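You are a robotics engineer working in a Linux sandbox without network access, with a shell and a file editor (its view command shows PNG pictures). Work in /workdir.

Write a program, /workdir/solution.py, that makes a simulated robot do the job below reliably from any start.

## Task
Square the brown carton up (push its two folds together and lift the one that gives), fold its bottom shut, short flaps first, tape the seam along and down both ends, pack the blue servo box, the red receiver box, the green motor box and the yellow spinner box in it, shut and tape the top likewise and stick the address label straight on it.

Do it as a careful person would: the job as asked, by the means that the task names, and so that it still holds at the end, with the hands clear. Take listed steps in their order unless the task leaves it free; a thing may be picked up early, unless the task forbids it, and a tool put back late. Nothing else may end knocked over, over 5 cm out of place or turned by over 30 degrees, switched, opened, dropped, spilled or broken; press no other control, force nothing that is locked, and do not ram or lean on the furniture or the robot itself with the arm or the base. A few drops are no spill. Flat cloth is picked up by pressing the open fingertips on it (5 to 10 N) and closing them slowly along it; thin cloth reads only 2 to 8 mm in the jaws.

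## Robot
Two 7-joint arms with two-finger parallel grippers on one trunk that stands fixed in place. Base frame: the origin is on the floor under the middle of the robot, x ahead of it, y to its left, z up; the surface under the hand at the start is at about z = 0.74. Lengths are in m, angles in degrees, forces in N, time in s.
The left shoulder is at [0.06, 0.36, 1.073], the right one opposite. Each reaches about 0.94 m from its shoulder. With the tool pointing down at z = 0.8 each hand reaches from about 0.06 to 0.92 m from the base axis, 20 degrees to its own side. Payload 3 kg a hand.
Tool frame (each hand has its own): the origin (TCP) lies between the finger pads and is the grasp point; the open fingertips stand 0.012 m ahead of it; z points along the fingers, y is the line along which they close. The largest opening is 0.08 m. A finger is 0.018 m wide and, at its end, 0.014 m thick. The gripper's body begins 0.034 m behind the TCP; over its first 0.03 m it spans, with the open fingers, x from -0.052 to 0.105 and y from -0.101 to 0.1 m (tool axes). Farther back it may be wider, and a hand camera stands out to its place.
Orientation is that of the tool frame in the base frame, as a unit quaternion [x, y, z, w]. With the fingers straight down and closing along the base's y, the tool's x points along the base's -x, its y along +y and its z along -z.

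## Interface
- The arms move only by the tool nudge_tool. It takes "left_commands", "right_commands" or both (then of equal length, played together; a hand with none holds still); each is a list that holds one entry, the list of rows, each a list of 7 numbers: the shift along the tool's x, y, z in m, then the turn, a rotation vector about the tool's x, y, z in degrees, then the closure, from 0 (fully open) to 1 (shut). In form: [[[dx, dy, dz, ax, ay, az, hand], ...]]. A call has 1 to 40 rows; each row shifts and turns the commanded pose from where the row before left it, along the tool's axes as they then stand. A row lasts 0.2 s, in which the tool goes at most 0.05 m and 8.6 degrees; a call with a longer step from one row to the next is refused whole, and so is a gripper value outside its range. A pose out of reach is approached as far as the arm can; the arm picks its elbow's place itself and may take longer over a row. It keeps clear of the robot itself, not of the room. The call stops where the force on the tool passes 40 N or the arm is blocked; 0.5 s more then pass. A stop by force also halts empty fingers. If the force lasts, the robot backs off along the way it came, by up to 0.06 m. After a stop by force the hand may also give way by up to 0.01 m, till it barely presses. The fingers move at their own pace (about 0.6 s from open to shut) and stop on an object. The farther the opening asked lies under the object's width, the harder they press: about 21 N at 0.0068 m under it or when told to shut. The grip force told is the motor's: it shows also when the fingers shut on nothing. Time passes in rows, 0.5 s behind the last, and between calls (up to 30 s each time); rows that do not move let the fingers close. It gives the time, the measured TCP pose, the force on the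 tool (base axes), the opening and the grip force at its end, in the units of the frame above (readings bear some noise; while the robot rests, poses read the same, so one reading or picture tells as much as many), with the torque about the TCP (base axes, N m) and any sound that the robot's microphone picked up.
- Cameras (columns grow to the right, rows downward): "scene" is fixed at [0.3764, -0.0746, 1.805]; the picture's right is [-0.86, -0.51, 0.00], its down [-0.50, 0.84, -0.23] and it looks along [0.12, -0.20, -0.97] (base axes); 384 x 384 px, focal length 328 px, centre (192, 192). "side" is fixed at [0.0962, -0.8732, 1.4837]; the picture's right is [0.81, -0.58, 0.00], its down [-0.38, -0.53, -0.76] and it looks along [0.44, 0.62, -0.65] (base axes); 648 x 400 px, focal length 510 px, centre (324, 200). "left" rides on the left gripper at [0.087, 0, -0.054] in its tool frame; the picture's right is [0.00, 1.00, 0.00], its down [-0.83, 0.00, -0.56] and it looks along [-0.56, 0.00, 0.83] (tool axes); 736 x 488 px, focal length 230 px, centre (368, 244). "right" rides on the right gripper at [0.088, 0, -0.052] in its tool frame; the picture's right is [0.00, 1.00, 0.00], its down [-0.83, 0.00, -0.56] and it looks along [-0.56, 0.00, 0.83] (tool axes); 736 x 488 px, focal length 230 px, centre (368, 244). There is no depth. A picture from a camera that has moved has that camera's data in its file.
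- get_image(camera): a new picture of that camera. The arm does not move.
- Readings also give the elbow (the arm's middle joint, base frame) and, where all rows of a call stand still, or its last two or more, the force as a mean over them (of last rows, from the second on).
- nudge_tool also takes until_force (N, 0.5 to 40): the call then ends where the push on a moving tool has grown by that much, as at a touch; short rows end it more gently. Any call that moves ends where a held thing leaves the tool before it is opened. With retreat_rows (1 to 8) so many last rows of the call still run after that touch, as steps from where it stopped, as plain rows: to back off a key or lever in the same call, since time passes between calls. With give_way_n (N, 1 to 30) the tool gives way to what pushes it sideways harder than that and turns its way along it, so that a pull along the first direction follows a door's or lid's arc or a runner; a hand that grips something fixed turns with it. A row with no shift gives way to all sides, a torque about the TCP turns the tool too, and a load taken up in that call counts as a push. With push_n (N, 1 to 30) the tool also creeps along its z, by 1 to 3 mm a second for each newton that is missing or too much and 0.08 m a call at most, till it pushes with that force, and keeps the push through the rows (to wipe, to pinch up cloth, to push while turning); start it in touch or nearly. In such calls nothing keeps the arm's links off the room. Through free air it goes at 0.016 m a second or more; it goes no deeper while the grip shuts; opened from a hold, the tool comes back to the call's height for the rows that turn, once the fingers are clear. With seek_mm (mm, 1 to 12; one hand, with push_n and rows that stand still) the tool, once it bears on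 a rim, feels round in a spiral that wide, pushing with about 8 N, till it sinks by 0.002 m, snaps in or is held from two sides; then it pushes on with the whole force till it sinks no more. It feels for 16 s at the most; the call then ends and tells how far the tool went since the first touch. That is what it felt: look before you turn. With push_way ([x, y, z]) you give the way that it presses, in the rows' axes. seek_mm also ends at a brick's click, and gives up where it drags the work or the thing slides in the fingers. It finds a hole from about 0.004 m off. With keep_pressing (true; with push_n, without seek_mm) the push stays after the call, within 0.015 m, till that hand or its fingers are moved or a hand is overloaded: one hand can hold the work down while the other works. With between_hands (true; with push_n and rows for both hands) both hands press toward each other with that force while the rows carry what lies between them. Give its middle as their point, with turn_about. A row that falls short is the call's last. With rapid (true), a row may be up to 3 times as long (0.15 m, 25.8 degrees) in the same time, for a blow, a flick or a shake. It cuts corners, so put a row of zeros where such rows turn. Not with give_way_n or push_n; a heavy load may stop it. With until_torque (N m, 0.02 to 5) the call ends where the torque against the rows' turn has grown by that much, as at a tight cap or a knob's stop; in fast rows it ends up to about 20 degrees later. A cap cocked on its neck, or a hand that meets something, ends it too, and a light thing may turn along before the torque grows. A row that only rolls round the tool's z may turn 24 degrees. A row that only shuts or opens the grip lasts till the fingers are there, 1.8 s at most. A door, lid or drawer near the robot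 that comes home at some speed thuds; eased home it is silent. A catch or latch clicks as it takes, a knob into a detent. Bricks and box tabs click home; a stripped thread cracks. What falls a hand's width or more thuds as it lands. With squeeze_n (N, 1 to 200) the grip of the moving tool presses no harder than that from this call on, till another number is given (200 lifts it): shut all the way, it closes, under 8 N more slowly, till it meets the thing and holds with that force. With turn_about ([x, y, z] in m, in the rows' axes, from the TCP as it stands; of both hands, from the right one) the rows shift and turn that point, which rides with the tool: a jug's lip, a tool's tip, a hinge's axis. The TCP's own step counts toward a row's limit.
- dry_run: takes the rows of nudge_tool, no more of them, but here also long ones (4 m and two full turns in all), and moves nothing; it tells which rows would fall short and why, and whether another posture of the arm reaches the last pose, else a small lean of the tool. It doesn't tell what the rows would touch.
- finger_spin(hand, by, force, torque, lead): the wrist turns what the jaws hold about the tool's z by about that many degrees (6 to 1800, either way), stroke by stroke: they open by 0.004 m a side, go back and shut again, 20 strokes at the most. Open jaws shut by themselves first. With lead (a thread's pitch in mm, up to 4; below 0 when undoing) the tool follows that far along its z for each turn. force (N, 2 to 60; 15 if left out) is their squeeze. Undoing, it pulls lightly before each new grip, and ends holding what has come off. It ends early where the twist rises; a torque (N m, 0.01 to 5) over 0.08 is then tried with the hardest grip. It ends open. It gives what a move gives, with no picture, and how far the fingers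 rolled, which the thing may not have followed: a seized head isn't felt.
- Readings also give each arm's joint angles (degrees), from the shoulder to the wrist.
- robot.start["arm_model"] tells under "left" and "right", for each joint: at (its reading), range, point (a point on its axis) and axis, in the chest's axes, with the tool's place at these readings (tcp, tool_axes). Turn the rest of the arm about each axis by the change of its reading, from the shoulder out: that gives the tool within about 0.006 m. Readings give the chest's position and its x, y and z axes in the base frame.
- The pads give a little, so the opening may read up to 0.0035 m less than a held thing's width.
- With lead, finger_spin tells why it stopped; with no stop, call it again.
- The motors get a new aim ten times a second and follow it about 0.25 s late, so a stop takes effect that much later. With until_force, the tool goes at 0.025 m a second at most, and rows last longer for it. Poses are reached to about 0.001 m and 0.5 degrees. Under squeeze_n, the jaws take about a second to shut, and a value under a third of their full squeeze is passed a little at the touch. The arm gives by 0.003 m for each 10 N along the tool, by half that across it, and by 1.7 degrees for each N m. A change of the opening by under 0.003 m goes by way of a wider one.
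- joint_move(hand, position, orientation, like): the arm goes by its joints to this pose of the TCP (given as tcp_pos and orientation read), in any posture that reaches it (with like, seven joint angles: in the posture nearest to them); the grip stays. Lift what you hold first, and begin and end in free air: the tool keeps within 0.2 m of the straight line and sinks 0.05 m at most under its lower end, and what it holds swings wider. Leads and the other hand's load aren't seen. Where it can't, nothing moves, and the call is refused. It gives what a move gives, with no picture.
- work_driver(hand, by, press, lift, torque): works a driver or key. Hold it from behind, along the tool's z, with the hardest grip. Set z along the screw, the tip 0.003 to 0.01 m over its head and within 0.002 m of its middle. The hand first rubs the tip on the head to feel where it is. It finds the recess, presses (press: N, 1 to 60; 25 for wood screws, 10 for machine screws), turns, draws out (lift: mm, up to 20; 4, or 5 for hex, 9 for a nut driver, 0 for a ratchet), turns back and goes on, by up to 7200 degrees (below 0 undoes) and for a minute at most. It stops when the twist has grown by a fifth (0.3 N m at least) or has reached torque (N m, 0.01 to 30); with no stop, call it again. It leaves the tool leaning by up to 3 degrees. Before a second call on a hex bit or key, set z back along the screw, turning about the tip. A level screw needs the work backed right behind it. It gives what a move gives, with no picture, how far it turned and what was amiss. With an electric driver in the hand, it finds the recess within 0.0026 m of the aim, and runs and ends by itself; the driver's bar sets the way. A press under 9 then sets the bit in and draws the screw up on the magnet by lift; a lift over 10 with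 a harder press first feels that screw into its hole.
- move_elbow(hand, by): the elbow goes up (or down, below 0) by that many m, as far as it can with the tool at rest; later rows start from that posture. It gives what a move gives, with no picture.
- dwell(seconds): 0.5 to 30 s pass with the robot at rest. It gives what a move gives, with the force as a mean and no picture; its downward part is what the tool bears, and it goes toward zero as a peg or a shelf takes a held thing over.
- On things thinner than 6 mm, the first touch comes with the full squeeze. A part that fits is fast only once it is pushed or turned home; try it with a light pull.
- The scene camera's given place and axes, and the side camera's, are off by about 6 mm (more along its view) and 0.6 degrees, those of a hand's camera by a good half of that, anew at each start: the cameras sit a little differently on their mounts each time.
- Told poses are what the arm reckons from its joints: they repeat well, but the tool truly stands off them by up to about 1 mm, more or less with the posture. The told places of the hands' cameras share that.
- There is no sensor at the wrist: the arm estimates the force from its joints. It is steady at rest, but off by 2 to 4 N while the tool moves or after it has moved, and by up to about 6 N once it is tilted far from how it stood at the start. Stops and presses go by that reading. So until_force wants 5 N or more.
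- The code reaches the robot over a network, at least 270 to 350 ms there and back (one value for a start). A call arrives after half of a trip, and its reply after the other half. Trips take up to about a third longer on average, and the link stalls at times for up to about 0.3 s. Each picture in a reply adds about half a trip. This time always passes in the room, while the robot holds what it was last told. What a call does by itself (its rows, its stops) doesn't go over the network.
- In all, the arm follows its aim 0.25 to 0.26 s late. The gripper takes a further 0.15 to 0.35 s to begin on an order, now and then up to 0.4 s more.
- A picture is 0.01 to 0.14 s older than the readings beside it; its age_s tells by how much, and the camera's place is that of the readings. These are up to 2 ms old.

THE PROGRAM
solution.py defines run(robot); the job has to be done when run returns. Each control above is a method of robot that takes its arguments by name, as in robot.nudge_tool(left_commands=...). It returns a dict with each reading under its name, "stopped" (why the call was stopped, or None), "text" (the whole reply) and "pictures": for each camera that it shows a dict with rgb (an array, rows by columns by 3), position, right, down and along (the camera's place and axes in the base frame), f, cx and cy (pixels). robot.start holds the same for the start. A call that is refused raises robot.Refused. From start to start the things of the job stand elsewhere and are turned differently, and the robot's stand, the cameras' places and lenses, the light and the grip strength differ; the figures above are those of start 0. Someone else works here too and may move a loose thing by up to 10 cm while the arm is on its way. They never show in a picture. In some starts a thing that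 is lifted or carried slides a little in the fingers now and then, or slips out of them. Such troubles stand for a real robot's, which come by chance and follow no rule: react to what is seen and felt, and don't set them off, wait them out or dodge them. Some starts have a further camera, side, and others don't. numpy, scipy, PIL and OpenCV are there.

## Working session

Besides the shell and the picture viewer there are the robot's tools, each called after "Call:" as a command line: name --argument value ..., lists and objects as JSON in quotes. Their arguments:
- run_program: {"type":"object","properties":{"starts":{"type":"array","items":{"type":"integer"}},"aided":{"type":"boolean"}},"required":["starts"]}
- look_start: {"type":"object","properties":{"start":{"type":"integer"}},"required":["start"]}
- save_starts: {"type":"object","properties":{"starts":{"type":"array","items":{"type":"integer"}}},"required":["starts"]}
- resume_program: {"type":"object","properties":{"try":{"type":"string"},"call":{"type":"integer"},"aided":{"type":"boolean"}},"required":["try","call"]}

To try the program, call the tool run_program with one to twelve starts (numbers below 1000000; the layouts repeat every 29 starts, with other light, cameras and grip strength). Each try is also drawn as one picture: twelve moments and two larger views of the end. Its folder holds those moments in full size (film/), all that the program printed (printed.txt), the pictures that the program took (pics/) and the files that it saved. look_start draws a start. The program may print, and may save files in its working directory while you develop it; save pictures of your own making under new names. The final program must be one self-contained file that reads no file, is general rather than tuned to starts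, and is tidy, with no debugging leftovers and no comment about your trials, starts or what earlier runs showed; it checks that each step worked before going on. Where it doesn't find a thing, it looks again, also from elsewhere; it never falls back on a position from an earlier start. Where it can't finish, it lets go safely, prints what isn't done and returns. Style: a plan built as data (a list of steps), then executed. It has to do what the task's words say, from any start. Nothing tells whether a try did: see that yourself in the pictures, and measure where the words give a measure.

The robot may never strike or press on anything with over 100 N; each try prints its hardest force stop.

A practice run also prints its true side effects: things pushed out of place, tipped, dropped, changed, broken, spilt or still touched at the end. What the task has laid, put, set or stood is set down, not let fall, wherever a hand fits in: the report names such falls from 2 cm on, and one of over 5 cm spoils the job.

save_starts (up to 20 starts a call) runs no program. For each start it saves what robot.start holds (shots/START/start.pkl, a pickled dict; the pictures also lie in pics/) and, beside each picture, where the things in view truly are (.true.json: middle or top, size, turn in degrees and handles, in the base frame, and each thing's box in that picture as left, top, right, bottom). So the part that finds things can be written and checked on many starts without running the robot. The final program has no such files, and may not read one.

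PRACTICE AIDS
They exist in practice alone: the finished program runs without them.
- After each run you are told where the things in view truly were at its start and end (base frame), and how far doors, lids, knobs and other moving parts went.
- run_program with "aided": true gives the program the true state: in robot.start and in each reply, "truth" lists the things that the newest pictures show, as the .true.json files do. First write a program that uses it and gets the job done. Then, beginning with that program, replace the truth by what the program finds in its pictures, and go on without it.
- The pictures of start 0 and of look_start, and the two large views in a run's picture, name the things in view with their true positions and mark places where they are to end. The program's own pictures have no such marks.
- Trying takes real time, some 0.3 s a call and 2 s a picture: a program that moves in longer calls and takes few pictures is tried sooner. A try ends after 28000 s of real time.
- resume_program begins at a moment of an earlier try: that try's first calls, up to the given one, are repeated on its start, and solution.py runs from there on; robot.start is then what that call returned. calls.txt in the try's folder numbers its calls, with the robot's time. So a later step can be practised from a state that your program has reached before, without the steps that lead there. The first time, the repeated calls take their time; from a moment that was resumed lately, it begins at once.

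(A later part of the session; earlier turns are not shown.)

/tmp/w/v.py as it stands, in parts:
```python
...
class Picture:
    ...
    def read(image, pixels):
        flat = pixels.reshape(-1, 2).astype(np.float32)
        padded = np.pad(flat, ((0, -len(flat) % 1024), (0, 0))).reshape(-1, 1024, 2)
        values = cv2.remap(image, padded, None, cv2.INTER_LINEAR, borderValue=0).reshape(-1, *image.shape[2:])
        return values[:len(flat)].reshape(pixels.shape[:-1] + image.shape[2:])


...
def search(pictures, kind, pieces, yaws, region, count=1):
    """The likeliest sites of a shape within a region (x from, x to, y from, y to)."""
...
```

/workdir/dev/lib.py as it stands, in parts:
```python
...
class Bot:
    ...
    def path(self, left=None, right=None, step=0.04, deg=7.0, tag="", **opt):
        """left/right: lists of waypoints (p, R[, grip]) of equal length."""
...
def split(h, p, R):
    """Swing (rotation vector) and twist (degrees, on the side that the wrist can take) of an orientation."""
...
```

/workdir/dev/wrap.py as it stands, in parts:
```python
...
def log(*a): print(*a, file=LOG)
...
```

View /workdir/runs/091_start119/film.png

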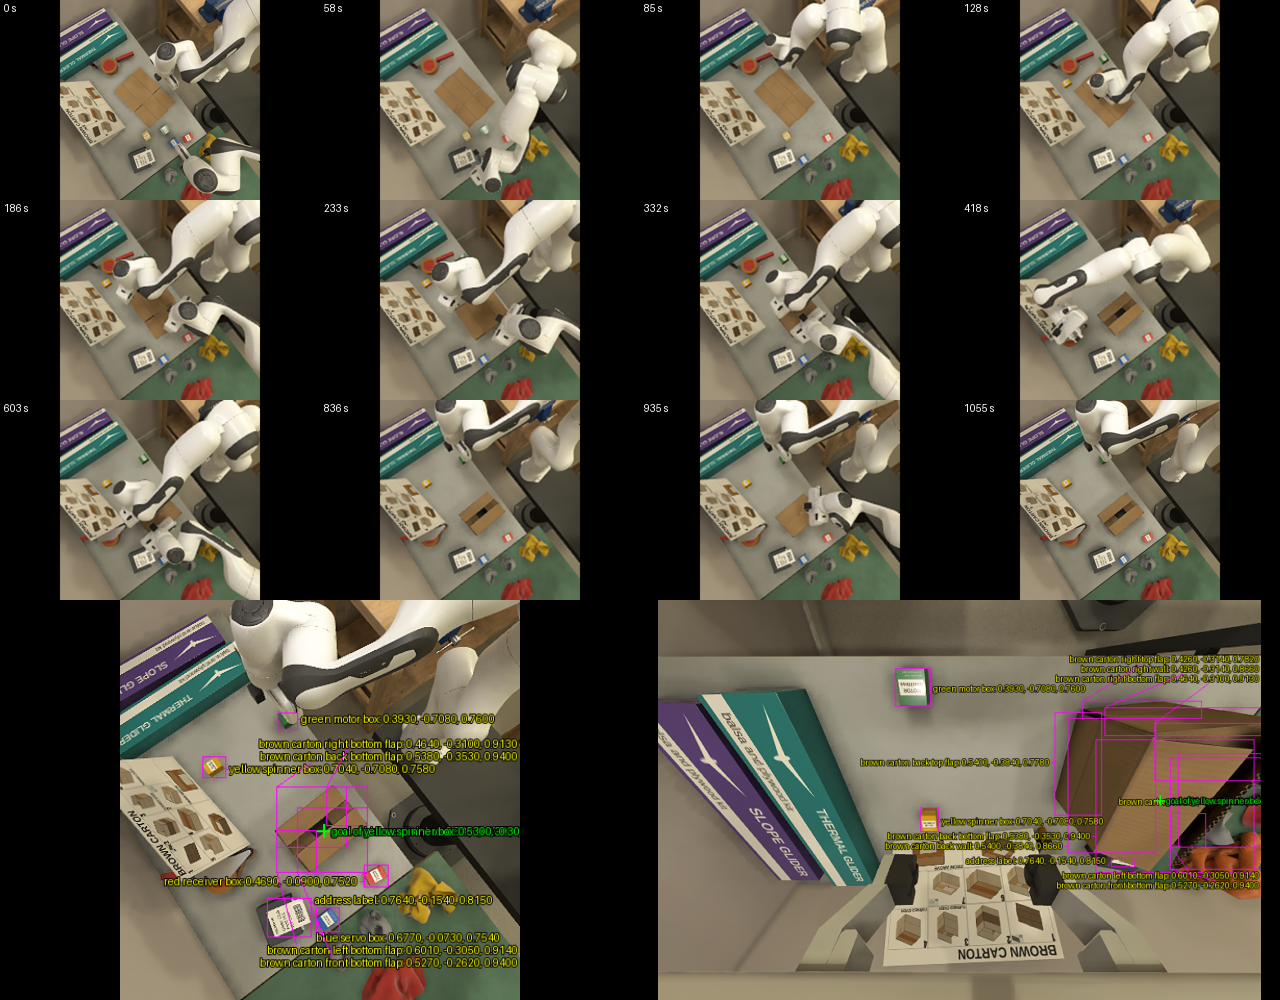

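```bash
cd /tmp/w; ./c 091 129 2 66 14 220
```

```text
[150] nudge turn_lengthwise:1718 t390 |R 558,-234,974 F0,-1,2 w3.2 ## C[558,-233,866 y-174 t90] Bw=92 Lw=88 Rw=88 
[151] nudge turn_lengthwise:1719 t391 |R 558,-234,974 F1,-2,0 w32.2 ## C[558,-233,866 y-175 t90] 
[152] nudge turn_lengthwise:1720 t392 |R 558,-233,1034 F1,-4,0 w32.2
[153] nudge see_carton:1465 t399 |L 522,-198,1128 F0,2,-2 w80.1 |R 610,-421,1127 F1,-3,1 w80.1 ## Bt=1 
   SEE 564,-311 y4.8 a85,85,1,-1 sk-3 q0.72 err 1.6,-1.3 y-0.2 true 89,89,0,0
   peak 4 
==== 8 fold the bottom's long flaps after call 155 cpu 51
[156] nudge shut_long_flaps:1729 t404 |L 554,-188,1061 F0,-1,-2 w0.0 |R 574,-434,1060 F2,-3,2 w0.0
   FIT card 562,-312 5.2 q0.65 d -2,-1 0.4
[159] nudge shut_long_flaps:1731 t412 |L 561,-274,934 F2,0,5 w0.0 |R 567,-349,934 F2,-1,12 w0.0 ## C[559,-234,866 y-175 t90] Bb=90 Fb=90 Lb=90 Rb=90 
[160] dwell fold_long_flaps:1736 t418 |L 561,-274,934 F1,-0,5 w0.0 |R 567,-349,934 F1,-1,12 w0.0
[161] nudge fold_long_flaps:1738 t422 |L 559,-249,1034 F1,1,-3 w0.0 |R 569,-373,1035 F1,-2,0 w0.0 ## Bb=52 Bt=0 Fb=52 Lb=89 Rb=89 
[162] nudge see_carton:1465 t426 |L 519,-199,1106 F1,1,0 w80.1 |R 608,-423,1105 F1,-1,2 w80.1
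   SEE 564,-311 y4.2 a84,85,54,53 sk-2 q0.81 err 0.9,-0.9 y-0.8 true 89,89,52,52
   peak 12 
==== 9 tape the bottom after call 164 cpu 52
[165] nudge shut_long_flaps:1729 t434 |L 624,-230,1057 F-1,-2,-1 w0.0 |R 634,-383,1057 F2,-1,-0 w0.0
   FIT card 562,-311 4.5 q0.69 d -2,0 0.3
[168] nudge shut_long_flaps:1731 t439 |L 625,-268,934 F-3,4,8 w0.0 |R 632,-346,934 F1,-4,10 w0.0 ## C[559,-235,866 y-175 t90] Bb=90 Bt=1 Fb=90 Lb=90 Rb=90 
[169] nudge hold_shut:1911 t440 |L 626,-268,940 F-1,2,2 w0.0 ## C[559,-234,866 y-175 t90] Fb=82 
[170] nudge hold_shut:1913 t443 |L 501,-312,941 F1,1,0 w24.1 ## C[545,-235,866 y-175 t90] Bt=0 Bw=88 Fb=83 Lw=92 Rw=92 
[171] nudge hold_shut:1914 t445 |L 500,-312,934 F-1,1,7 w24.5 ## Fb=90 
[172] nudge hold_shut:1915 t446 |R 631,-344,959 F1,-2,0 w0.0 ## C[545,-236,866 y-175 t90] 
[173] nudge hold_shut:1917 t449 |R 602,-437,1080 F0,-3,-0 w79.4 ## Bt=1 
   FIT card 559,-313 4.8 q0.68 d -4,-2 0.6
[175] nudge grip_gun:1829 t455 |R 451,-620,1100 F1,-1,0 w79.4
[176] joint grip_gun:1829 t457 |L 500,-313,934 F1,-0,8 w24.1 |R 450,-620,1100 F2,-2,1 w79.4
[177] nudge grip_gun:1832 t461 |R 564,-671,937 F2,-2,-0 w55.6
   FIT gun 749,-630 22.1 q0.60 d -0,2 0.2
[179] nudge home_in:1491 t463 |R 563,-670,837 F1,-2,0 w55.6
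   FIT gun 748,-632 21.9 q0.53 d -2,-3 -0.2
[181] nudge home_in:1491 t467 |R 561,-671,777 F1,-1,-0 w55.6
[182] nudge grip_gun:1835 t469 |R 562,-671,777 F1,-2,-1 w22.0 ## gun[600,-636,769 y22 t0] 
[184] nudge carry_gun:1859 t475 |R 665,-487,940 F2,-3,-2 w22.0 ## gun[708,-479,912 y-14 t58] 
[185] nudge carry_gun:1859 t480 |R 768,-304,1139 F2,-1,-1 w22.0 ## gun[774,-282,1091 y128 t107] 
[187] nudge tape:1933 t484 |R 786,-302,1030 F2,-2,-2 w22.0 ## gun[783,-293,977 y-177 t90] 
[188] get_i tape:1933 ## gun[783,-294,977 y-177 t91] 
[189] nudge tape:1933 t490 |R 771,-304,1051 F5,-2,-2 w22.4 ## C[545,-237,866 y-175 t90] gun[770,-296,998 y-173 t90] 
[190] nudge tape:1933 t495 |R 771,-303,1075 F6,-3,-1 w22.4 ## gun[769,-296,1021 y-173 t89] 
[192] nudge tape:1933 t503 |R 708,-308,1119 F5,-2,10 w22.0 <heard: rip> ## gun[719,-300,1066 y-174 t90] 
[193] get_i tape:1933 ## gun[719,-300,1066 y-175 t90] 
[194] nudge tape:1933 t506 |R 696,-308,1120 F6,-3,9 w22.0 ## gun[708,-299,1068 y-180 t90] 
[196] nudge tape:1933 t508 |R 662,-310,1124 F4,-2,5 w22.0 <heard: rip> ## gun[678,-300,1072 y66 t90] 
[198] nudge tape:1933 t511 |R 615,-313,1125 F4,-2,8 w22.0 <heard: rip> ## gun[636,-303,1076 y9 t90] 
[199] nudge tape:1934 t514 |L 489,-235,997 F-1,-1,-3 w24.1 ## C[545,-236,866 y-175 t90] gun[635,-303,1076 y11 t91] 
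[200] nudge tape:1936 t517 |L 553,-246,943 F-0,1,-1 w0.0 ## gun[635,-303,1076 y10 t90] 
[201] nudge tape:1937 t518 |L 553,-246,934 F-2,0,8 w0.0 ## C[545,-237,866 y-175 t90] gun[635,-303,1075 y10 t90] 
[203] nudge tape:1938 t521 |R 567,-316,1126 F3,-2,5 w22.0 <heard: rip> ## gun[589,-306,1077 y11 t91] 
[205] nudge tape:1938 t524 |R 515,-322,1126 F2,-2,6 w22.0 <heard: rip, rip> ## gun[539,-311,1078 y10 t91] 
[207] nudge tape:1938 t528 |R 391,-332,1115 F2,-3,6 w22.0 <heard: rip, rip> ## gun[429,-320,1079 y6 t90] 
[209] nudge tape:1938 t534 |R 319,-337,1067 F2,-3,-2 w22.4 <heard: rip> ## gun[366,-325,1044 y6 t91] 
[210] nudge tape:1938 t540 |R 275,-341,1012 F-2,-3,-2 w23.1 ## gun[328,-328,1005 y5 t91] 
[211] nudge tape:1938 t541 |R 276,-341,999 F-1,-3,-1 w23.4 <heard: rip> ## gun[329,-328,993 y5 t91] 
[212] nudge tape:1938 t543 |R 277,-341,972 F0,-2,-2 w23.4 <heard: rip> ## gun[330,-329,965 y5 t91] 
[213] nudge tape:1938 t550 |R 307,-339,1045 F4,-2,-1 w23.4 ## C[545,-236,866 y-175 t90] gun[346,-328,1009 y5 t91] 
[215] nudge tape:1938 t553 |R 319,-339,1154 F3,-4,-1 w22.7 <heard: snap> ## gun[356,-328,1115 y5 t90] 
[216] nudge tape:1939 t556 |L 541,-97,1082 F-1,0,-2 w0.0 ## C[545,-235,866 y-175 t90] Ft=2 gun[356,-328,1114 y5 t90] 
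[217] nudge carry_gun:1859 t564 |R 559,-672,807 F1,-3,-1 w22.0 ## gun[599,-636,790 y21 t9] 
[218] nudge lay_gun:1867 t566 |R 559,-671,778 F-1,-3,2 w22.0 ## gun[600,-635,769 y21 t0] 
[219] nudge leave_gun:1846 t567 |R 558,-671,776 F2,-2,-0 w56.0
[220] nudge leave_gun:1848 t570 |R 558,-672,927 F0,-3,-0 w56.0
[221] nudge see_carton:1465 t575 |L 514,-203,1053 F-0,2,-3 w79.8 |R 602,-424,1054 F2,-2,1 w80.1
   SEE 556,-312 y5.9 a86,83,89,88 sk1 q0.66 err 1.4,-1.4 y0.9 true 90,90,90,90
[224] nudge is_taped:1946 t582 |L 435,-309,1012 F-0,-1,-2 w79.8 |R 449,-620,1101 F2,-2,0 w80.1
[226] nudge is_taped:1946 t589 |L 349,350,1099 F-0,-1,0 w79.8 |R 677,-317,1012 F3,-2,0 w80.1
   TAPE [1. 1. 0.]
   TROUBLE Trouble("the tape doesn't cover the seam and both ends")
   peak 11 
==== 99 find the things again after call 227 cpu 57
[228] nudge let_go:2026 t592 |L 350,350,1099 F-0,2,-2 w79.8 |R 677,-317,1012 F2,-2,0 w80.1
[229] nudge draw_off:2019 t594 |L 350,350,1139 F0,1,-1 w79.8
[230] nudge draw_off:2019 t595 |R 686,-318,1050 F1,-1,-2 w80.1
[231] nudge draw_off:2020 t598 |L 350,350,1100 F-1,1,-1 w79.8
[232] joint draw_off:2020 t599 |L 350,350,1100 F2,1,0 w79.8 |R 686,-318,1050 F1,-1,-1 w80.1
[233] nudge draw_off:2020 t607 |R 450,-619,1101 F2,-2,1 w80.1
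[234] joint draw_off:2020 t608 |L 350,350,1100 F1,0,-2 w79.8 |R 450,-620,1100 F1,-2,0 w80.1
[235] nudge see_carton:1465 t614 |L 512,-202,1059 F-1,-2,0 w79.8 |R 600,-423,1059 F2,-2,-0 w80.1
   SEE 555,-312 y3.8 a82,84,83,87 sk3 q0.64 err 0.1,-1.4 y-1.2 true 90,90,90,90
[238] nudge take_stock:1431 t620 |L 534,-1,1098 F2,1,-1 w79.8 |R 521,-500,1089 F1,-2,0 w80.1
[241] nudge take_stock:1431 t624 |L 499,18,1008 F-1,1,-1 w79.8 |R 530,-574,1005 F1,-2,-0 w80.1
[244] nudge take_stock:1431 t629 |L 630,23,1000 F1,1,2 w79.8 |R 648,-568,996 F1,-2,1 w80.1
```

View /workdir/runs/091_start129/film.png

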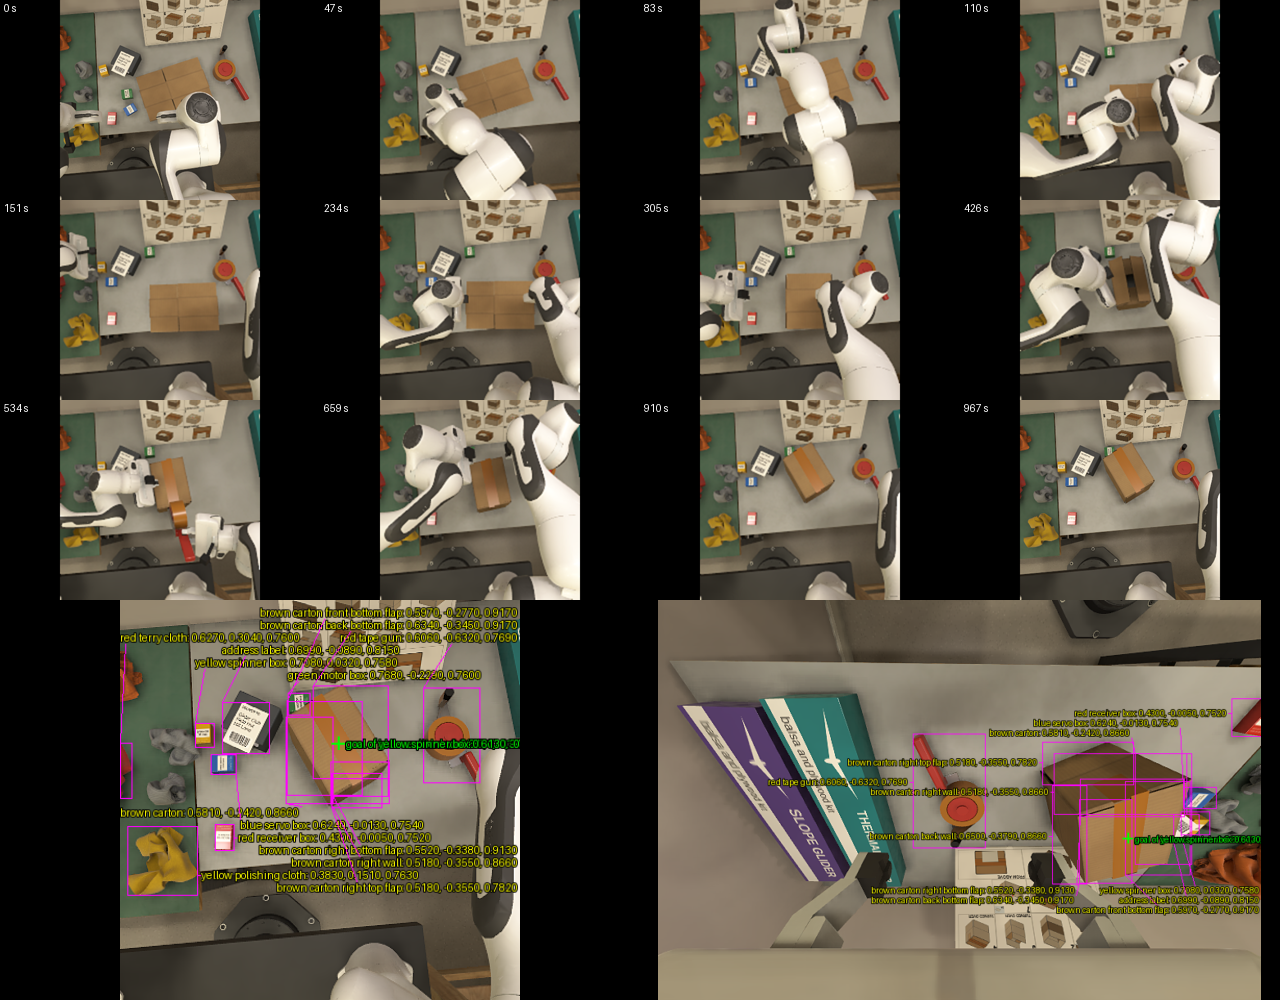

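```bash
cd /tmp/w; ./c 091 129 3 52 24 200
```

```text
[254] nudge shut_long_flaps:1729 t659 |L 614,-232,1056 F-1,0,-2 w0.0 |R 625,-384,1057 F2,-1,0 w0.0
   FIT card 554,-311 4.0 q0.62 d -1,2 0.2
[257] nudge shut_long_flaps:1731 t665 |L 618,-271,934 F-1,2,6 w0.0 |R 623,-347,934 F-1,-5,11 w0.0 ## Bt=2 Ft=1 
[258] nudge hold_shut:1911 t666 |L 617,-270,939 F-1,0,-2 w0.0 ## C[545,-235,867 y-175 t90] Bt=1 Ft=2 
[259] nudge hold_shut:1913 t669 |L 492,-313,940 F1,-2,-2 w24.1
[260] nudge hold_shut:1914 t670 |L 492,-313,933 F-2,1,7 w23.8 ## C[545,-235,866 y-175 t90] 
[261] nudge hold_shut:1915 t672 |R 623,-346,959 F1,-2,0 w0.0 ## C[545,-236,866 y-175 t90] Ft=1 
[262] nudge hold_shut:1917 t675 |R 592,-438,1080 F1,-2,-0 w79.8 ## C[545,-235,866 y-175 t90] 
   FIT card 556,-312 4.1 q0.71 d 1,0 0.3
[264] nudge grip_gun:1829 t681 |R 450,-620,1101 F2,-2,0 w79.8
[265] joint grip_gun:1829 t683 |L 492,-314,933 F-2,-1,6 w24.1 |R 450,-620,1100 F3,-2,1 w79.8
[266] nudge grip_gun:1832 t686 |R 565,-670,937 F2,-2,2 w56.0
   FIT gun 751,-630 21.4 q0.59 d -0,2 0.2
[268] nudge home_in:1491 t689 |R 566,-668,837 F1,-3,1 w56.0
   FIT gun 750,-634 21.2 q0.55 d -2,-3 -0.2
[270] nudge home_in:1491 t692 |R 563,-670,777 F2,-2,-0 w56.0
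[271] nudge grip_gun:1835 t695 |R 563,-669,777 F2,-2,-0 w22.0 ## gun[600,-635,769 y22 t0] 
[272] get_i tape:1931 ## gun[601,-635,769 y22 t0] 
[273] nudge carry_gun:1859 t701 |R 663,-489,940 F3,-2,-3 w22.0 ## gun[706,-482,912 y-15 t58] 
[274] nudge carry_gun:1859 t706 |R 763,-307,1140 F4,-1,-0 w22.0 ## gun[769,-284,1093 y127 t107] 
[275] get_i tape:1933 ## gun[769,-284,1094 y128 t107] 
[276] nudge tape:1933 t710 |R 781,-304,1030 F3,-2,-1 w22.0 ## gun[778,-296,978 y-178 t91] 
[277] get_i tape:1933 ## gun[778,-295,978 y-178 t90] 
[278] nudge tape:1933 t716 |R 767,-307,1052 F4,-1,-2 w23.1 <heard: rip> ## C[545,-236,866 y-175 t90] gun[767,-299,999 y-175 t90] 
[279] nudge tape:1933 t721 |R 765,-307,1076 F6,-2,-2 w23.1 <heard: rip, rip> ## gun[766,-298,1022 y-174 t90] 
[280] get_i tape:1933 ## gun[766,-299,1022 y-174 t90] 
[281] nudge tape:1933 t729 |R 702,-310,1120 F5,-2,10 w22.0 <heard: rip> ## gun[714,-302,1066 y-169 t89] 
[283] nudge tape:1933 t731 |R 689,-308,1120 F4,-4,8 w22.0 ## C[545,-235,866 y-175 t90] gun[702,-299,1068 y176 t90] 
[284] get_i tape:1933 ## gun[702,-299,1068 y176 t91] 
[285] nudge tape:1933 t734 |R 657,-310,1123 F5,-2,7 w22.0 <heard: rip> ## C[545,-236,866 y-175 t90] gun[673,-300,1072 y58 t91] 
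[287] nudge tape:1933 t737 |R 610,-314,1126 F3,-2,9 w22.0 <heard: rip> ## gun[630,-304,1076 y12 t91] 
[288] nudge tape:1934 t740 |L 486,-233,997 F-2,-2,-4 w24.1 ## C[545,-235,866 y-175 t90] gun[630,-304,1076 y13 t91] 
[289] nudge tape:1936 t742 |L 551,-245,943 F-0,0,-3 w0.0 ## gun[630,-304,1076 y12 t91] 
[290] nudge tape:1937 t744 |L 550,-246,934 F-1,2,7 w0.0 ## C[545,-236,866 y-175 t90] gun[630,-304,1076 y11 t91] 
[292] nudge tape:1938 t746 |R 562,-316,1126 F5,-3,9 w22.0 <heard: rip, rip> ## gun[584,-306,1077 y12 t91] 
[294] nudge tape:1938 t749 |R 509,-319,1126 F3,-2,6 w22.0 <heard: rip> ## gun[534,-309,1078 y8 t91] 
[296] nudge tape:1938 t754 |R 384,-327,1113 F2,-3,-2 w22.0 <heard: rip, rip> ## gun[421,-316,1075 y6 t91] 
[297] get_i tape:1938 ## gun[421,-316,1076 y6 t91] 
[298] nudge tape:1938 t760 |R 313,-333,1067 F2,-2,-1 w22.0 ## gun[361,-321,1046 y5 t91] 
[299] nudge tape:1938 t766 |R 272,-335,1013 F2,-2,-2 w24.1 ## gun[325,-315,1005 y16 t96] 
[300] nudge tape:1938 t767 |R 274,-336,1000 F3,-2,-1 w24.1 ## gun[327,-316,991 y16 t96] 
[301] nudge tape:1938 t769 |R 277,-335,973 F3,-2,-1 w24.1 ## gun[329,-316,964 y16 t96] 
[302] nudge tape:1938 t776 |R 305,-335,1044 F2,-1,-1 w23.4 <heard: snap> ## C[546,-236,866 y-175 t90] gun[345,-317,1007 y25 t100] 
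[304] nudge tape:1938 t779 |R 318,-334,1153 F3,-2,-3 w22.4 ## gun[355,-317,1112 y27 t100] 
[305] nudge tape:1939 t782 |L 540,-96,1083 F-2,-1,-2 w0.0 ## C[545,-233,866 y-175 t90] Ft=2 gun[356,-317,1112 y27 t100] 
[306] nudge carry_gun:1859 t790 |R 562,-670,804 F0,1,-1 w22.0 ## C[581,-242,866 y-156 t90] gun[605,-633,790 y21 t8] 
[307] nudge lay_gun:1867 t792 |R 561,-669,775 F0,-2,1 w22.0 ## gun[606,-632,769 y21 t0] 
[308] nudge leave_gun:1846 t794 |R 560,-669,774 F1,-2,-0 w56.0
[309] nudge leave_gun:1848 t796 |R 562,-669,924 F2,-2,-1 w56.0
[310] nudge see_carton:1465 t802 |L 511,-202,1054 F1,0,-0 w80.1 |R 600,-423,1052 F0,-2,0 w80.1 ## Ft=1 
[313] nudge see_carton:1465 t806 |L 567,-162,1129 F-0,1,-1 w80.1 |R 526,-445,1129 F0,-3,0 w80.1
   SEE 555,-312 y3.8 a90,90,90,90 sk3 q0.35 err -60.4,-1.9 y-20.2 true 90,90,90,90 BAD
   TROUBLE Trouble("the carton isn't found")
   peak 13 
==== 99 find the things again after call 315 cpu 68
[316] nudge let_go:2026 t810 |L 567,-162,1129 F-1,1,-1 w80.1 |R 527,-445,1129 F0,-2,0 w80.1
[317] nudge draw_off:2019 t812 |L 568,-161,1169 F-2,2,-3 w80.1
[318] nudge draw_off:2019 t813 |R 526,-447,1168 F2,-1,0 w80.1
[319] nudge draw_off:2020 t819 |L 351,350,1100 F1,-1,-1 w80.1
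[320] joint draw_off:2020 t820 |L 350,350,1100 F1,1,-3 w80.1 |R 526,-447,1169 F0,-2,-0 w80.1
[321] nudge draw_off:2020 t824 |R 451,-620,1100 F1,-2,1 w80.1
[322] joint draw_off:2020 t825 |L 350,350,1100 F1,1,-1 w80.1 |R 450,-620,1100 F-0,-2,-0 w80.1
[323] nudge see_carton:1465 t831 |L 511,-202,1053 F-0,1,-2 w80.1 |R 600,-424,1054 F2,-1,1 w80.1
[326] nudge see_carton:1465 t836 |L 567,-161,1129 F2,0,-2 w80.1 |R 524,-445,1129 F1,-1,-1 w80.1
   SEE 555,-312 y3.8 a90,90,90,90 sk3 q0.36 err -60.4,-1.9 y-20.2 true 90,90,90,90 BAD
   TROUBLE Trouble("the carton isn't found")
   peak 4 
==== 99 find the things again after call 328 cpu 69
[329] nudge let_go:2026 t839 |L 567,-161,1130 F1,-1,-1 w80.1 |R 524,-445,1129 F1,-0,-1 w80.1
[330] nudge draw_off:2019 t841 |L 568,-160,1169 F0,-0,-1 w80.1
[331] nudge draw_off:2019 t843 |R 524,-446,1169 F1,-1,-1 w80.1
[332] nudge draw_off:2020 t848 |L 351,350,1100 F1,0,-2 w80.1
[333] joint draw_off:2020 t849 |L 350,350,1100 F0,-1,-1 w80.1 |R 524,-446,1169 F1,-1,-0 w80.1
[334] nudge draw_off:2020 t852 |R 450,-620,1100 F0,-2,1 w80.1
[335] joint draw_off:2020 t854 |L 350,350,1100 F0,1,1 w80.1 |R 450,-620,1100 F1,-2,1 w80.1
[336] nudge see_carton:1465 t859 |L 511,-201,1053 F-0,1,-1 w80.1 |R 600,-424,1054 F2,-1,1 w80.1
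[339] nudge see_carton:1465 t864 |L 567,-162,1130 F2,1,0 w80.1 |R 524,-445,1130 F0,-2,-0 w80.1
```

```bash
cd /tmp/w; cat > d1.py <<'EOF'
import re,glob,sys,os,numpy as np
for r in sys.argv[1:]:
  for d in sorted(glob.glob(f'/workdir/runs/{r}_start*')):
    L=open(d+'/log.txt').read().split('\n'); i=0
    while i<len(L):
        if ' carry_gun:' in L[i] and i+3<len(L):
            j=i+1
            while j<len(L) and ('get_i' in L[j] or 'SLIDE' in L[j]): j+=1
            if ' tape:' in L[j] and 'nudge' in L[j]:
                rows=[]; k=j
                while k<len(L) and len(rows)<4 and 'TROUBLE' not in L[k]:
                    if 'nudge tape:' in L[k]: rows.append(L[k])
                    k+=1
                F=[re.search(r'\|R \S+ F(\S+) w(\S+)',x) for x in rows]
                if len(rows)==4:
                    f=[np.array(list(map(float,m.group(1).split(',')))) for m in F]
                    fit=[x for x in L[:i] if 'FIT card' in x][-1].split()
                    tape=next((x for x in L[k:] if 'TAPE' in x or 'TROUBLE' in x),'')
                    see=next((x for x in L[k:] if 'SEE' in x),'')
                    m=re.search(r'SEE (\d+),\S+ .* err (\S+?),',see); tx=int(m.group(1))-float(m.group(2)) if m else 0
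                    print(os.path.basename(d),f"fitx {fit[2].split(',')[0]} d{fit[6].split(',')[0]:>3} true(after) {tx:.0f} | dF {f[1][0]-f[0][0]:.0f} {f[2][0]-f[0][0]:.0f} w{F[1].group(2)},{F[2].group(2)} rips",[x.count('rip') for x in rows],tape.strip()[:40])
                i=k
        i+=1
EOF
python3 d1.py 086 088 089 091
```

```text
086_start61 fitx 553 d -1 true(after) 552 | dF 6 7 w22.0,22.0 rips [0, 2, 1, 0] TAPE [1. 1. 1.]
086_start61 fitx 515 d  0 true(after) 516 | dF 5 7 w22.3,22.3 rips [0, 2, 1, 1] TAPE [1. 1. 1.]
086_start62 fitx 563 d -2 true(after) 566 | dF 4 4 w21.8,21.8 rips [0, 2, 0, 1] TAPE [1. 1. 1.]
086_start62 fitx 545 d -1 true(after) 547 | dF 6 7 w22.1,22.4 rips [0, 2, 1, 1] TAPE [1. 1. 1.]
086_start66 fitx 562 d -2 true(after) 560 | dF 4 6 w21.9,21.9 rips [0, 2, 1, 0] TAPE [1. 1. 1.]
086_start66 fitx 541 d  0 true(after) 542 | dF 5 7 w22.4,22.6 rips [0, 2, 1, 1] TAPE [0.98 1.   1.  ]
086_start70 fitx 563 d -2 true(after) 562 | dF 0 3 w21.8,21.8 rips [0, 2, 1, 1] TAPE [1. 1. 1.]
086_start70 fitx 549 d -1 true(after) 550 | dF 4 6 w22.6,22.6 rips [0, 2, 1, 1] TAPE [0.98 1.   1.  ]
086_start73 fitx 561 d -1 true(after) 563 | dF 4 5 w21.8,21.8 rips [0, 2, 1, 0] TAPE [1. 1. 1.]
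086_start73 fitx 523 d -0 true(after) 525 | dF 7 8 w22.3,22.3 rips [0, 2, 1, 0] TAPE [0.98 1.   1.  ]
086_start75 fitx 562 d -3 true(after) 559 | dF 5 7 w22.1,22.1 rips [0, 2, 1, 1] TAPE [1. 1. 1.]
086_start75 fitx 544 d -1 true(after) 544 | dF 5 7 w22.1,22.4 rips [0, 2, 1, 1] TAPE [1. 1. 1.]
086_start77 fitx 561 d -1 true(after) 560 | dF 4 6 w21.9,21.9 rips [0, 2, 1, 1] TAPE [1. 1. 1.]
086_start77 fitx 550 d  0 true(after) 552 | dF 6 8 w22.3,22.4 rips [0, 2, 1, 1] TAPE [1. 1. 1.]
086_start80 fitx 538 d -3 true(after) 534 | dF 2 4 w22.0,22.0 rips [0, 2, 1, 1] TAPE [1. 1. 1.]
086_start80 fitx 504 d -1 true(after) 509 | dF 4 5 w22.8,22.8 rips [0, 4, 1, 1] TROUBLE OutOfReach("right hand out of re
086_start83 fitx 563 d -3 true(after) 560 | dF 2 4 w22.4,22.4 rips [0, 2, 1, 1] TAPE [1. 1. 1.]
086_start83 fitx 553 d  1 true(after) 553 | dF 2 4 w22.7,22.7 rips [0, 2, 1, 1] TAPE [1. 1. 1.]
086_start85 fitx 541 d -1 true(after) 538 | dF 4 4 w22.0,22.0 rips [0, 2, 1, 0] TAPE [1. 1. 1.]
086_start85 fitx 514 d -1 true(after) 516 | dF 3 9 w22.2,22.2 rips [0, 2, 1, 1] TAPE [1. 1. 1.]
088_start104 fitx 560 d -5 true(after) 559 | dF 5 6 w22.0,22.0 rips [0, 2, 1, 1] TAPE [1. 1. 1.]
088_start104 fitx 543 d -0 true(after) 544 | dF 6 6 w22.4,22.6 rips [0, 2, 1, 1] TAPE [1. 1. 1.]
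088_start87 fitx 562 d -2 true(after) 562 | dF 4 5 w21.8,21.8 rips [0, 2, 1, 0] TAPE [1. 1. 1.]
088_start87 fitx 542 d -1 true(after) 543 | dF 4 5 w22.2,22.2 rips [0, 2, 1, 1] TAPE [1. 1. 1.]
088_start88 fitx 559 d -6 true(after) 561 | dF 5 7 w21.8,21.8 rips [0, 2, 1, 1] TAPE [1. 1. 1.]
088_start88 fitx 542 d -1 true(after) 544 | dF 5 6 w22.1,22.1 rips [0, 2, 1, 1] TAPE [1. 1. 1.]
088_start89 fitx 562 d -1 true(after) 560 | dF 4 5 w21.8,21.8 rips [0, 2, 1, 0] TAPE [1. 1. 1.]
088_start89 fitx 543 d -0 true(after) 544 | dF 5 8 w22.4,22.4 rips [0, 2, 1, 1] TAPE [1. 1. 1.]
088_start92 fitx 563 d -1 true(after) 560 | dF 5 6 w21.9,21.9 rips [0, 2, 1, 1] TAPE [1. 1. 1.]
088_start92 fitx 552 d -0 true(after) 553 | dF 6 7 w22.5,22.5 rips [0, 2, 1, 1] TAPE [1. 1. 1.]
088_start93 fitx 561 d -3 true(after) 558 | dF 3 6 w22.0,22.0 rips [0, 2, 1, 1] TAPE [1. 1. 1.]
088_start93 fitx 534 d -0 true(after) 537 | dF 4 5 w22.8,22.8 rips [0, 3, 2, 1] TAPE [1. 1. 1.]
088_start94 fitx 564 d -1 true(after) 565 | dF 5 6 w21.8,21.8 rips [0, 2, 1, 0] TAPE [1. 1. 1.]
088_start94 fitx 554 d -0 true(after) 559 | dF 5 8 w22.6,22.6 rips [0, 2, 1, 1] TAPE [1. 1. 1.]
088_start96 fitx 562 d -2 true(after) 564 | dF 4 7 w21.8,21.8 rips [0, 2, 1, 1] TAPE [1. 1. 1.]
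088_start96 fitx 544 d -1 true(after) 544 | dF 7 10 w22.1,22.1 rips [0, 2, 1, 1] TAPE [1. 1. 1.]
088_start97 fitx 561 d -3 true(after) 560 | dF 3 6 w21.9,21.9 rips [0, 2, 1, 0] TAPE [1. 1. 1.]
088_start97 fitx 543 d -1 true(after) 546 | dF 5 6 w22.3,22.3 rips [0, 2, 1, 1] TAPE [1. 1. 1.]
088_start98 fitx 561 d -2 true(after) 556 | dF 4 6 w22.0,22.0 rips [0, 2, 1, 0] TAPE [0.54 0.4  1.  ]
088_start98 fitx 557 d  0 true(after) 559 | dF 2 2 w22.5,22.6 rips [0, 0, 0, 1] TAPE [0.56 1.   1.  ]
088_start98 fitx 559 d  0 true(after) 559 | dF 5 6 w22.6,22.7 rips [0, 2, 1, 1] TAPE [1. 1. 1.]
088_start98 fitx 555 d  0 true(after) 554 | dF 3 5 w22.7,22.7 rips [0, 2, 1, 1] TAPE [1. 1. 1.]
089_start100 fitx 560 d -5 true(after) 558 | dF 5 8 w22.0,22.0 rips [0, 2, 1, 0] TAPE [1. 1. 1.]
089_start100 fitx 533 d  1 true(after) 533 | dF 3 7 w22.4,22.4 rips [0, 2, 1, 1] TAPE [1. 1. 1.]
089_start101 fitx 560 d -3 true(after) 557 | dF 2 3 w22.3,22.4 rips [0, 2, 1, 1] TAPE [1. 1. 1.]
089_start101 fitx 537 d -0 true(after) 0 | dF 3 4 w23.1,23.2 rips [0, 0, 0, 0] TROUBLE OutOfReach("right hand out of re
089_start103 fitx 560 d -3 true(after) 558 | dF 5 7 w22.1,22.1 rips [0, 2, 1, 0] TAPE [1. 1. 1.]
089_start103 fitx 548 d -1 true(after) 552 | dF 5 6 w22.4,22.4 rips [0, 2, 1, 0] TAPE [1. 1. 1.]
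089_start105 fitx 559 d -7 true(after) 560 | dF 4 6 w21.9,21.9 rips [0, 2, 1, 0] TAPE [1. 1. 1.]
089_start105 fitx 538 d -2 true(after) 540 | dF 8 9 w22.2,22.2 rips [0, 2, 1, 1] TAPE [1. 1. 1.]
089_start107 fitx 565 d  0 true(after) 559 | dF 4 5 w22.3,22.3 rips [0, 2, 1, 1] TAPE [1. 1. 1.]
089_start107 fitx 541 d -1 true(after) 543 | dF 5 8 w22.8,22.8 rips [0, 2, 1, 1] TAPE [1. 1. 1.]
089_start108 fitx 561 d -3 true(after) 558 | dF 4 5 w22.0,22.0 rips [0, 2, 1, 1] TAPE [1. 1. 1.]
089_start110 fitx 560 d -2 true(after) 557 | dF 4 5 w22.0,22.4 rips [0, 2, 1, 1] TAPE [1. 1. 1.]
089_start110 fitx 545 d  1 true(after) 546 | dF 4 5 w22.8,22.8 rips [0, 2, 1, 1] TAPE [1. 1. 1.]
089_start111 fitx 562 d -0 true(after) 557 | dF 3 5 w21.8,21.8 rips [0, 2, 1, 0] TAPE [1. 1. 1.]
089_start111 fitx 544 d -1 true(after) 546 | dF 4 7 w22.6,22.6 rips [0, 2, 1, 1] TAPE [1. 1. 1.]
089_start113 fitx 531 d -4 true(after) 529 | dF 2 4 w21.9,22.1 rips [0, 2, 1, 0] TAPE [1. 1. 1.]
089_start115 fitx 564 d -1 true(after) 560 | dF 4 5 w22.0,22.0 rips [0, 2, 1, 1] TAPE [1. 1. 1.]
089_start115 fitx 552 d -0 true(after) 551 | dF 3 6 w22.3,22.3 rips [0, 2, 1, 1] TAPE [1. 1. 1.]
091_start129 fitx 559 d -4 true(after) 555 | dF 3 4 w22.4,22.4 rips [0, 0, 0, 1] TAPE [1. 1. 0.]
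091_start129 fitx 556 d  1 true(after) 615 | dF 1 3 w23.1,23.1 rips [0, 1, 2, 1] TROUBLE Trouble("the carton isn't found"
091_start130 fitx 547 d -2 true(after) 549 | dF 4 7 w22.6,22.6 rips [0, 2, 1, 1] TAPE [1. 1. 1.]
091_start130 fitx 541 d -1 true(after) 543 | dF 5 9 w22.6,22.6 rips [0, 2, 1, 1] TAPE [1. 1. 1.]
091_start131 fitx 552 d -2 true(after) 551 | dF 2 4 w21.8,21.8 rips [0, 2, 1, 1] TAPE [1. 1. 1.]
091_start131 fitx 514 d -1 true(after) 515 | dF 4 8 w22.5,22.5 rips [0, 2, 1, 1] TAPE [1. 1. 1.]
091_start132 fitx 563 d -2 true(after) 564 | dF 5 7 w21.8,21.8 rips [0, 2, 1, 0] TAPE [1. 1. 1.]
091_start132 fitx 556 d  0 true(after) 557 | dF 8 9 w22.2,22.2 rips [0, 2, 1, 1] TAPE [1. 1. 1.]
091_start137 fitx 562 d -1 true(after) 558 | dF 3 6 w21.8,21.8 rips [0, 2, 1, 0] TAPE [1.  1.  0.9]
091_start137 fitx 537 d -2 true(after) 537 | dF 4 7 w22.3,22.3 rips [0, 2, 1, 1] TAPE [1. 1. 1.]
091_start138 fitx 532 d -2 true(after) 527 | dF 4 4 w22.1,22.1 rips [0, 1, 1, 0] TAPE [0.98 1.   1.  ]
091_start138 fitx 515 d -0 true(after) 514 | dF 5 7 w22.8,22.5 rips [0, 2, 1, 0] TAPE [1. 1. 1.]
091_start139 fitx 560 d -2 true(after) 555 | dF 4 5 w22.0,22.0 rips [0, 0, 1, 1] TAPE [1. 1. 1.]
091_start139 fitx 544 d -1 true(after) 546 | dF 5 7 w22.9,22.9 rips [0, 3, 2, 1] TAPE [1. 1. 1.]
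091_start142 fitx 531 d -1 true(after) 531 | dF 5 7 w22.0,22.0 rips [0, 2, 1, 1] TAPE [1. 1. 1.]
091_start142 fitx 511 d -1 true(after) 513 | dF 5 8 w22.1,22.1 rips [0, 2, 1, 1] TAPE [1. 1. 1.]
091_start143 fitx 540 d -2 true(after) 535 | dF 4 5 w22.0,22.0 rips [0, 2, 1, 1] TAPE [1. 1. 1.]
091_start143 fitx 517 d -1 true(after) 518 | dF 5 6 w22.7,22.7 rips [0, 2, 1, 1] TAPE [1. 1. 1.]
```

```bash
cd /workdir/runs/091_start129; grep -E "^\[(207|209|210|211|212|213|215|296|298|299|300|301|302|304)\] " log.txt | cut -c1-200; ls film | head -20; cat /tmp/w/m2.py; grep -nE "get_i|FIT" log.txt | sed -n '/\[29[0-9]\]/p' | head
```

```text
[207] nudge tape:1938 t528 |R 391,-332,1115 F2,-3,6 w22.0 q-10,-26,-19,153,58,95,20 <heard: rip, rip> ## gun[429,-320,1079 y6 t90] 
[209] nudge tape:1938 t534 |R 319,-337,1067 F2,-3,-2 w22.4 q-14,-34,-27,166,52,94,-6 <heard: rip> ## gun[366,-325,1044 y6 t91] 
[210] nudge tape:1938 t540 |R 275,-341,1012 F-2,-3,-2 w23.1 q-20,-27,-32,173,47,94,-38 ## gun[328,-328,1005 y5 t91] 
[211] nudge tape:1938 t541 |R 276,-341,999 F-1,-3,-1 w23.4 q-19,-24,-32,173,47,94,-41 <heard: rip> ## gun[329,-328,993 y5 t91] 
[212] nudge tape:1938 t543 |R 277,-341,972 F0,-2,-2 w23.4 q-16,-16,-33,171,49,92,-48 <heard: rip> ## gun[330,-329,965 y5 t91] 
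[213] nudge tape:1938 t550 |R 307,-339,1045 F4,-2,-1 w23.4 q-19,-31,-23,167,49,95,4 ## C[545,-236,866 y-175 t90] gun[346,-328,1009 y5 t91] 
[215] nudge tape:1938 t553 |R 319,-339,1154 F3,-4,-1 w22.7 q-19,-41,-19,159,52,104,27 <heard: snap> ## gun[356,-328,1115 y5 t90] 
[296] nudge tape:1938 t754 |R 384,-327,1113 F2,-3,-2 w22.0 q-12,-27,-18,154,58,95,21 <heard: rip, rip> ## gun[421,-316,1075 y6 t91] 
[298] nudge tape:1938 t760 |R 313,-333,1067 F2,-2,-1 w22.0 q-15,-36,-26,168,52,93,-5 ## gun[361,-321,1046 y5 t91] 
[299] nudge tape:1938 t766 |R 272,-335,1013 F2,-2,-2 w24.1 q-57,-26,8,173,54,107,-46 ## gun[325,-315,1005 y16 t96] 
[300] nudge tape:1938 t767 |R 274,-336,1000 F3,-2,-1 w24.1 q-56,-22,8,173,55,104,-48 ## gun[327,-316,991 y16 t96] 
[301] nudge tape:1938 t769 |R 277,-335,973 F3,-2,-1 w24.1 q-56,-14,9,172,55,99,-53 ## gun[329,-316,964 y16 t96] 
[302] nudge tape:1938 t776 |R 305,-335,1044 F2,-1,-1 w23.4 q-54,-30,13,166,57,108,-4 <heard: snap> ## C[546,-236,866 y-175 t90] gun[345,-317,1007 y25 t100] 
[304] nudge tape:1938 t779 |R 318,-334,1153 F3,-2,-3 w22.4 q-55,-40,12,158,60,121,17 ## gun[355,-317,1112 y27 t100] 
00_0s.png
01_47s.png
02_83s.png
03_110s.png
04_151s.png
05_234s.png
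06_305s.png
07_426s.png
08_534s.png
09_659s.png
10_910s.png
11_967s.png
import sys,pickle,glob,cv2,numpy as np
# m2.py cols scale run:start:n[:x0,y0,x1,y1] ...
cols=int(sys.argv[1]); sc=float(sys.argv[2]); ims=[]; C={}
for a in sys.argv[3:]:
    r,s,n,*crop=a.split(':'); d=glob.glob(f'/workdir/runs/{r}_start{s}')+glob.glob(f'/workdir/runs/{r}_start{s}_*'); d=d[0]
    if d not in C: C[d]=pickle.load(open(d+'/shots.pkl','rb'))
    x=next(x for x in C[d]['shots'] if x['n']==int(n)); raw=x['shot']['rgb']; raw=np.fromfile(d+'/shots.bin',np.uint8,raw[1],offset=raw[0]) if isinstance(raw,tuple) else raw; im=cv2.imdecode(raw,cv2.IMREAD_COLOR)[...,::-1].copy()
    if crop: x0,y0,x1,y1=map(int,crop[0].split(',')); im=im[y0:y1,x0:x1]
    im=cv2.resize(im,None,fx=sc,fy=sc,interpolation=cv2.INTER_AREA if sc<1 else cv2.INTER_CUBIC)
    cv2.putText(im,f'{s}:{n}',(5,18),0,0.6,(255,0,255),2); ims.append(im)
while len(ims)%cols: ims.append(ims[0]*0)
cv2.imwrite('/tmp/w/o.png',np.vstack([np.hstack(ims[i:i+cols]) for i in range(0,len(ims),cols)]))
271:[297] get_i tape:1938 ## gun[421,-316,1076 y6 t91] 
```

```bash
cd /tmp/w; python3 m2.py 3 0.7 091:129:297 091:129:303 091:129:311 091:129:312 091:129:314 091:129:315
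```

```text
(no output)
```

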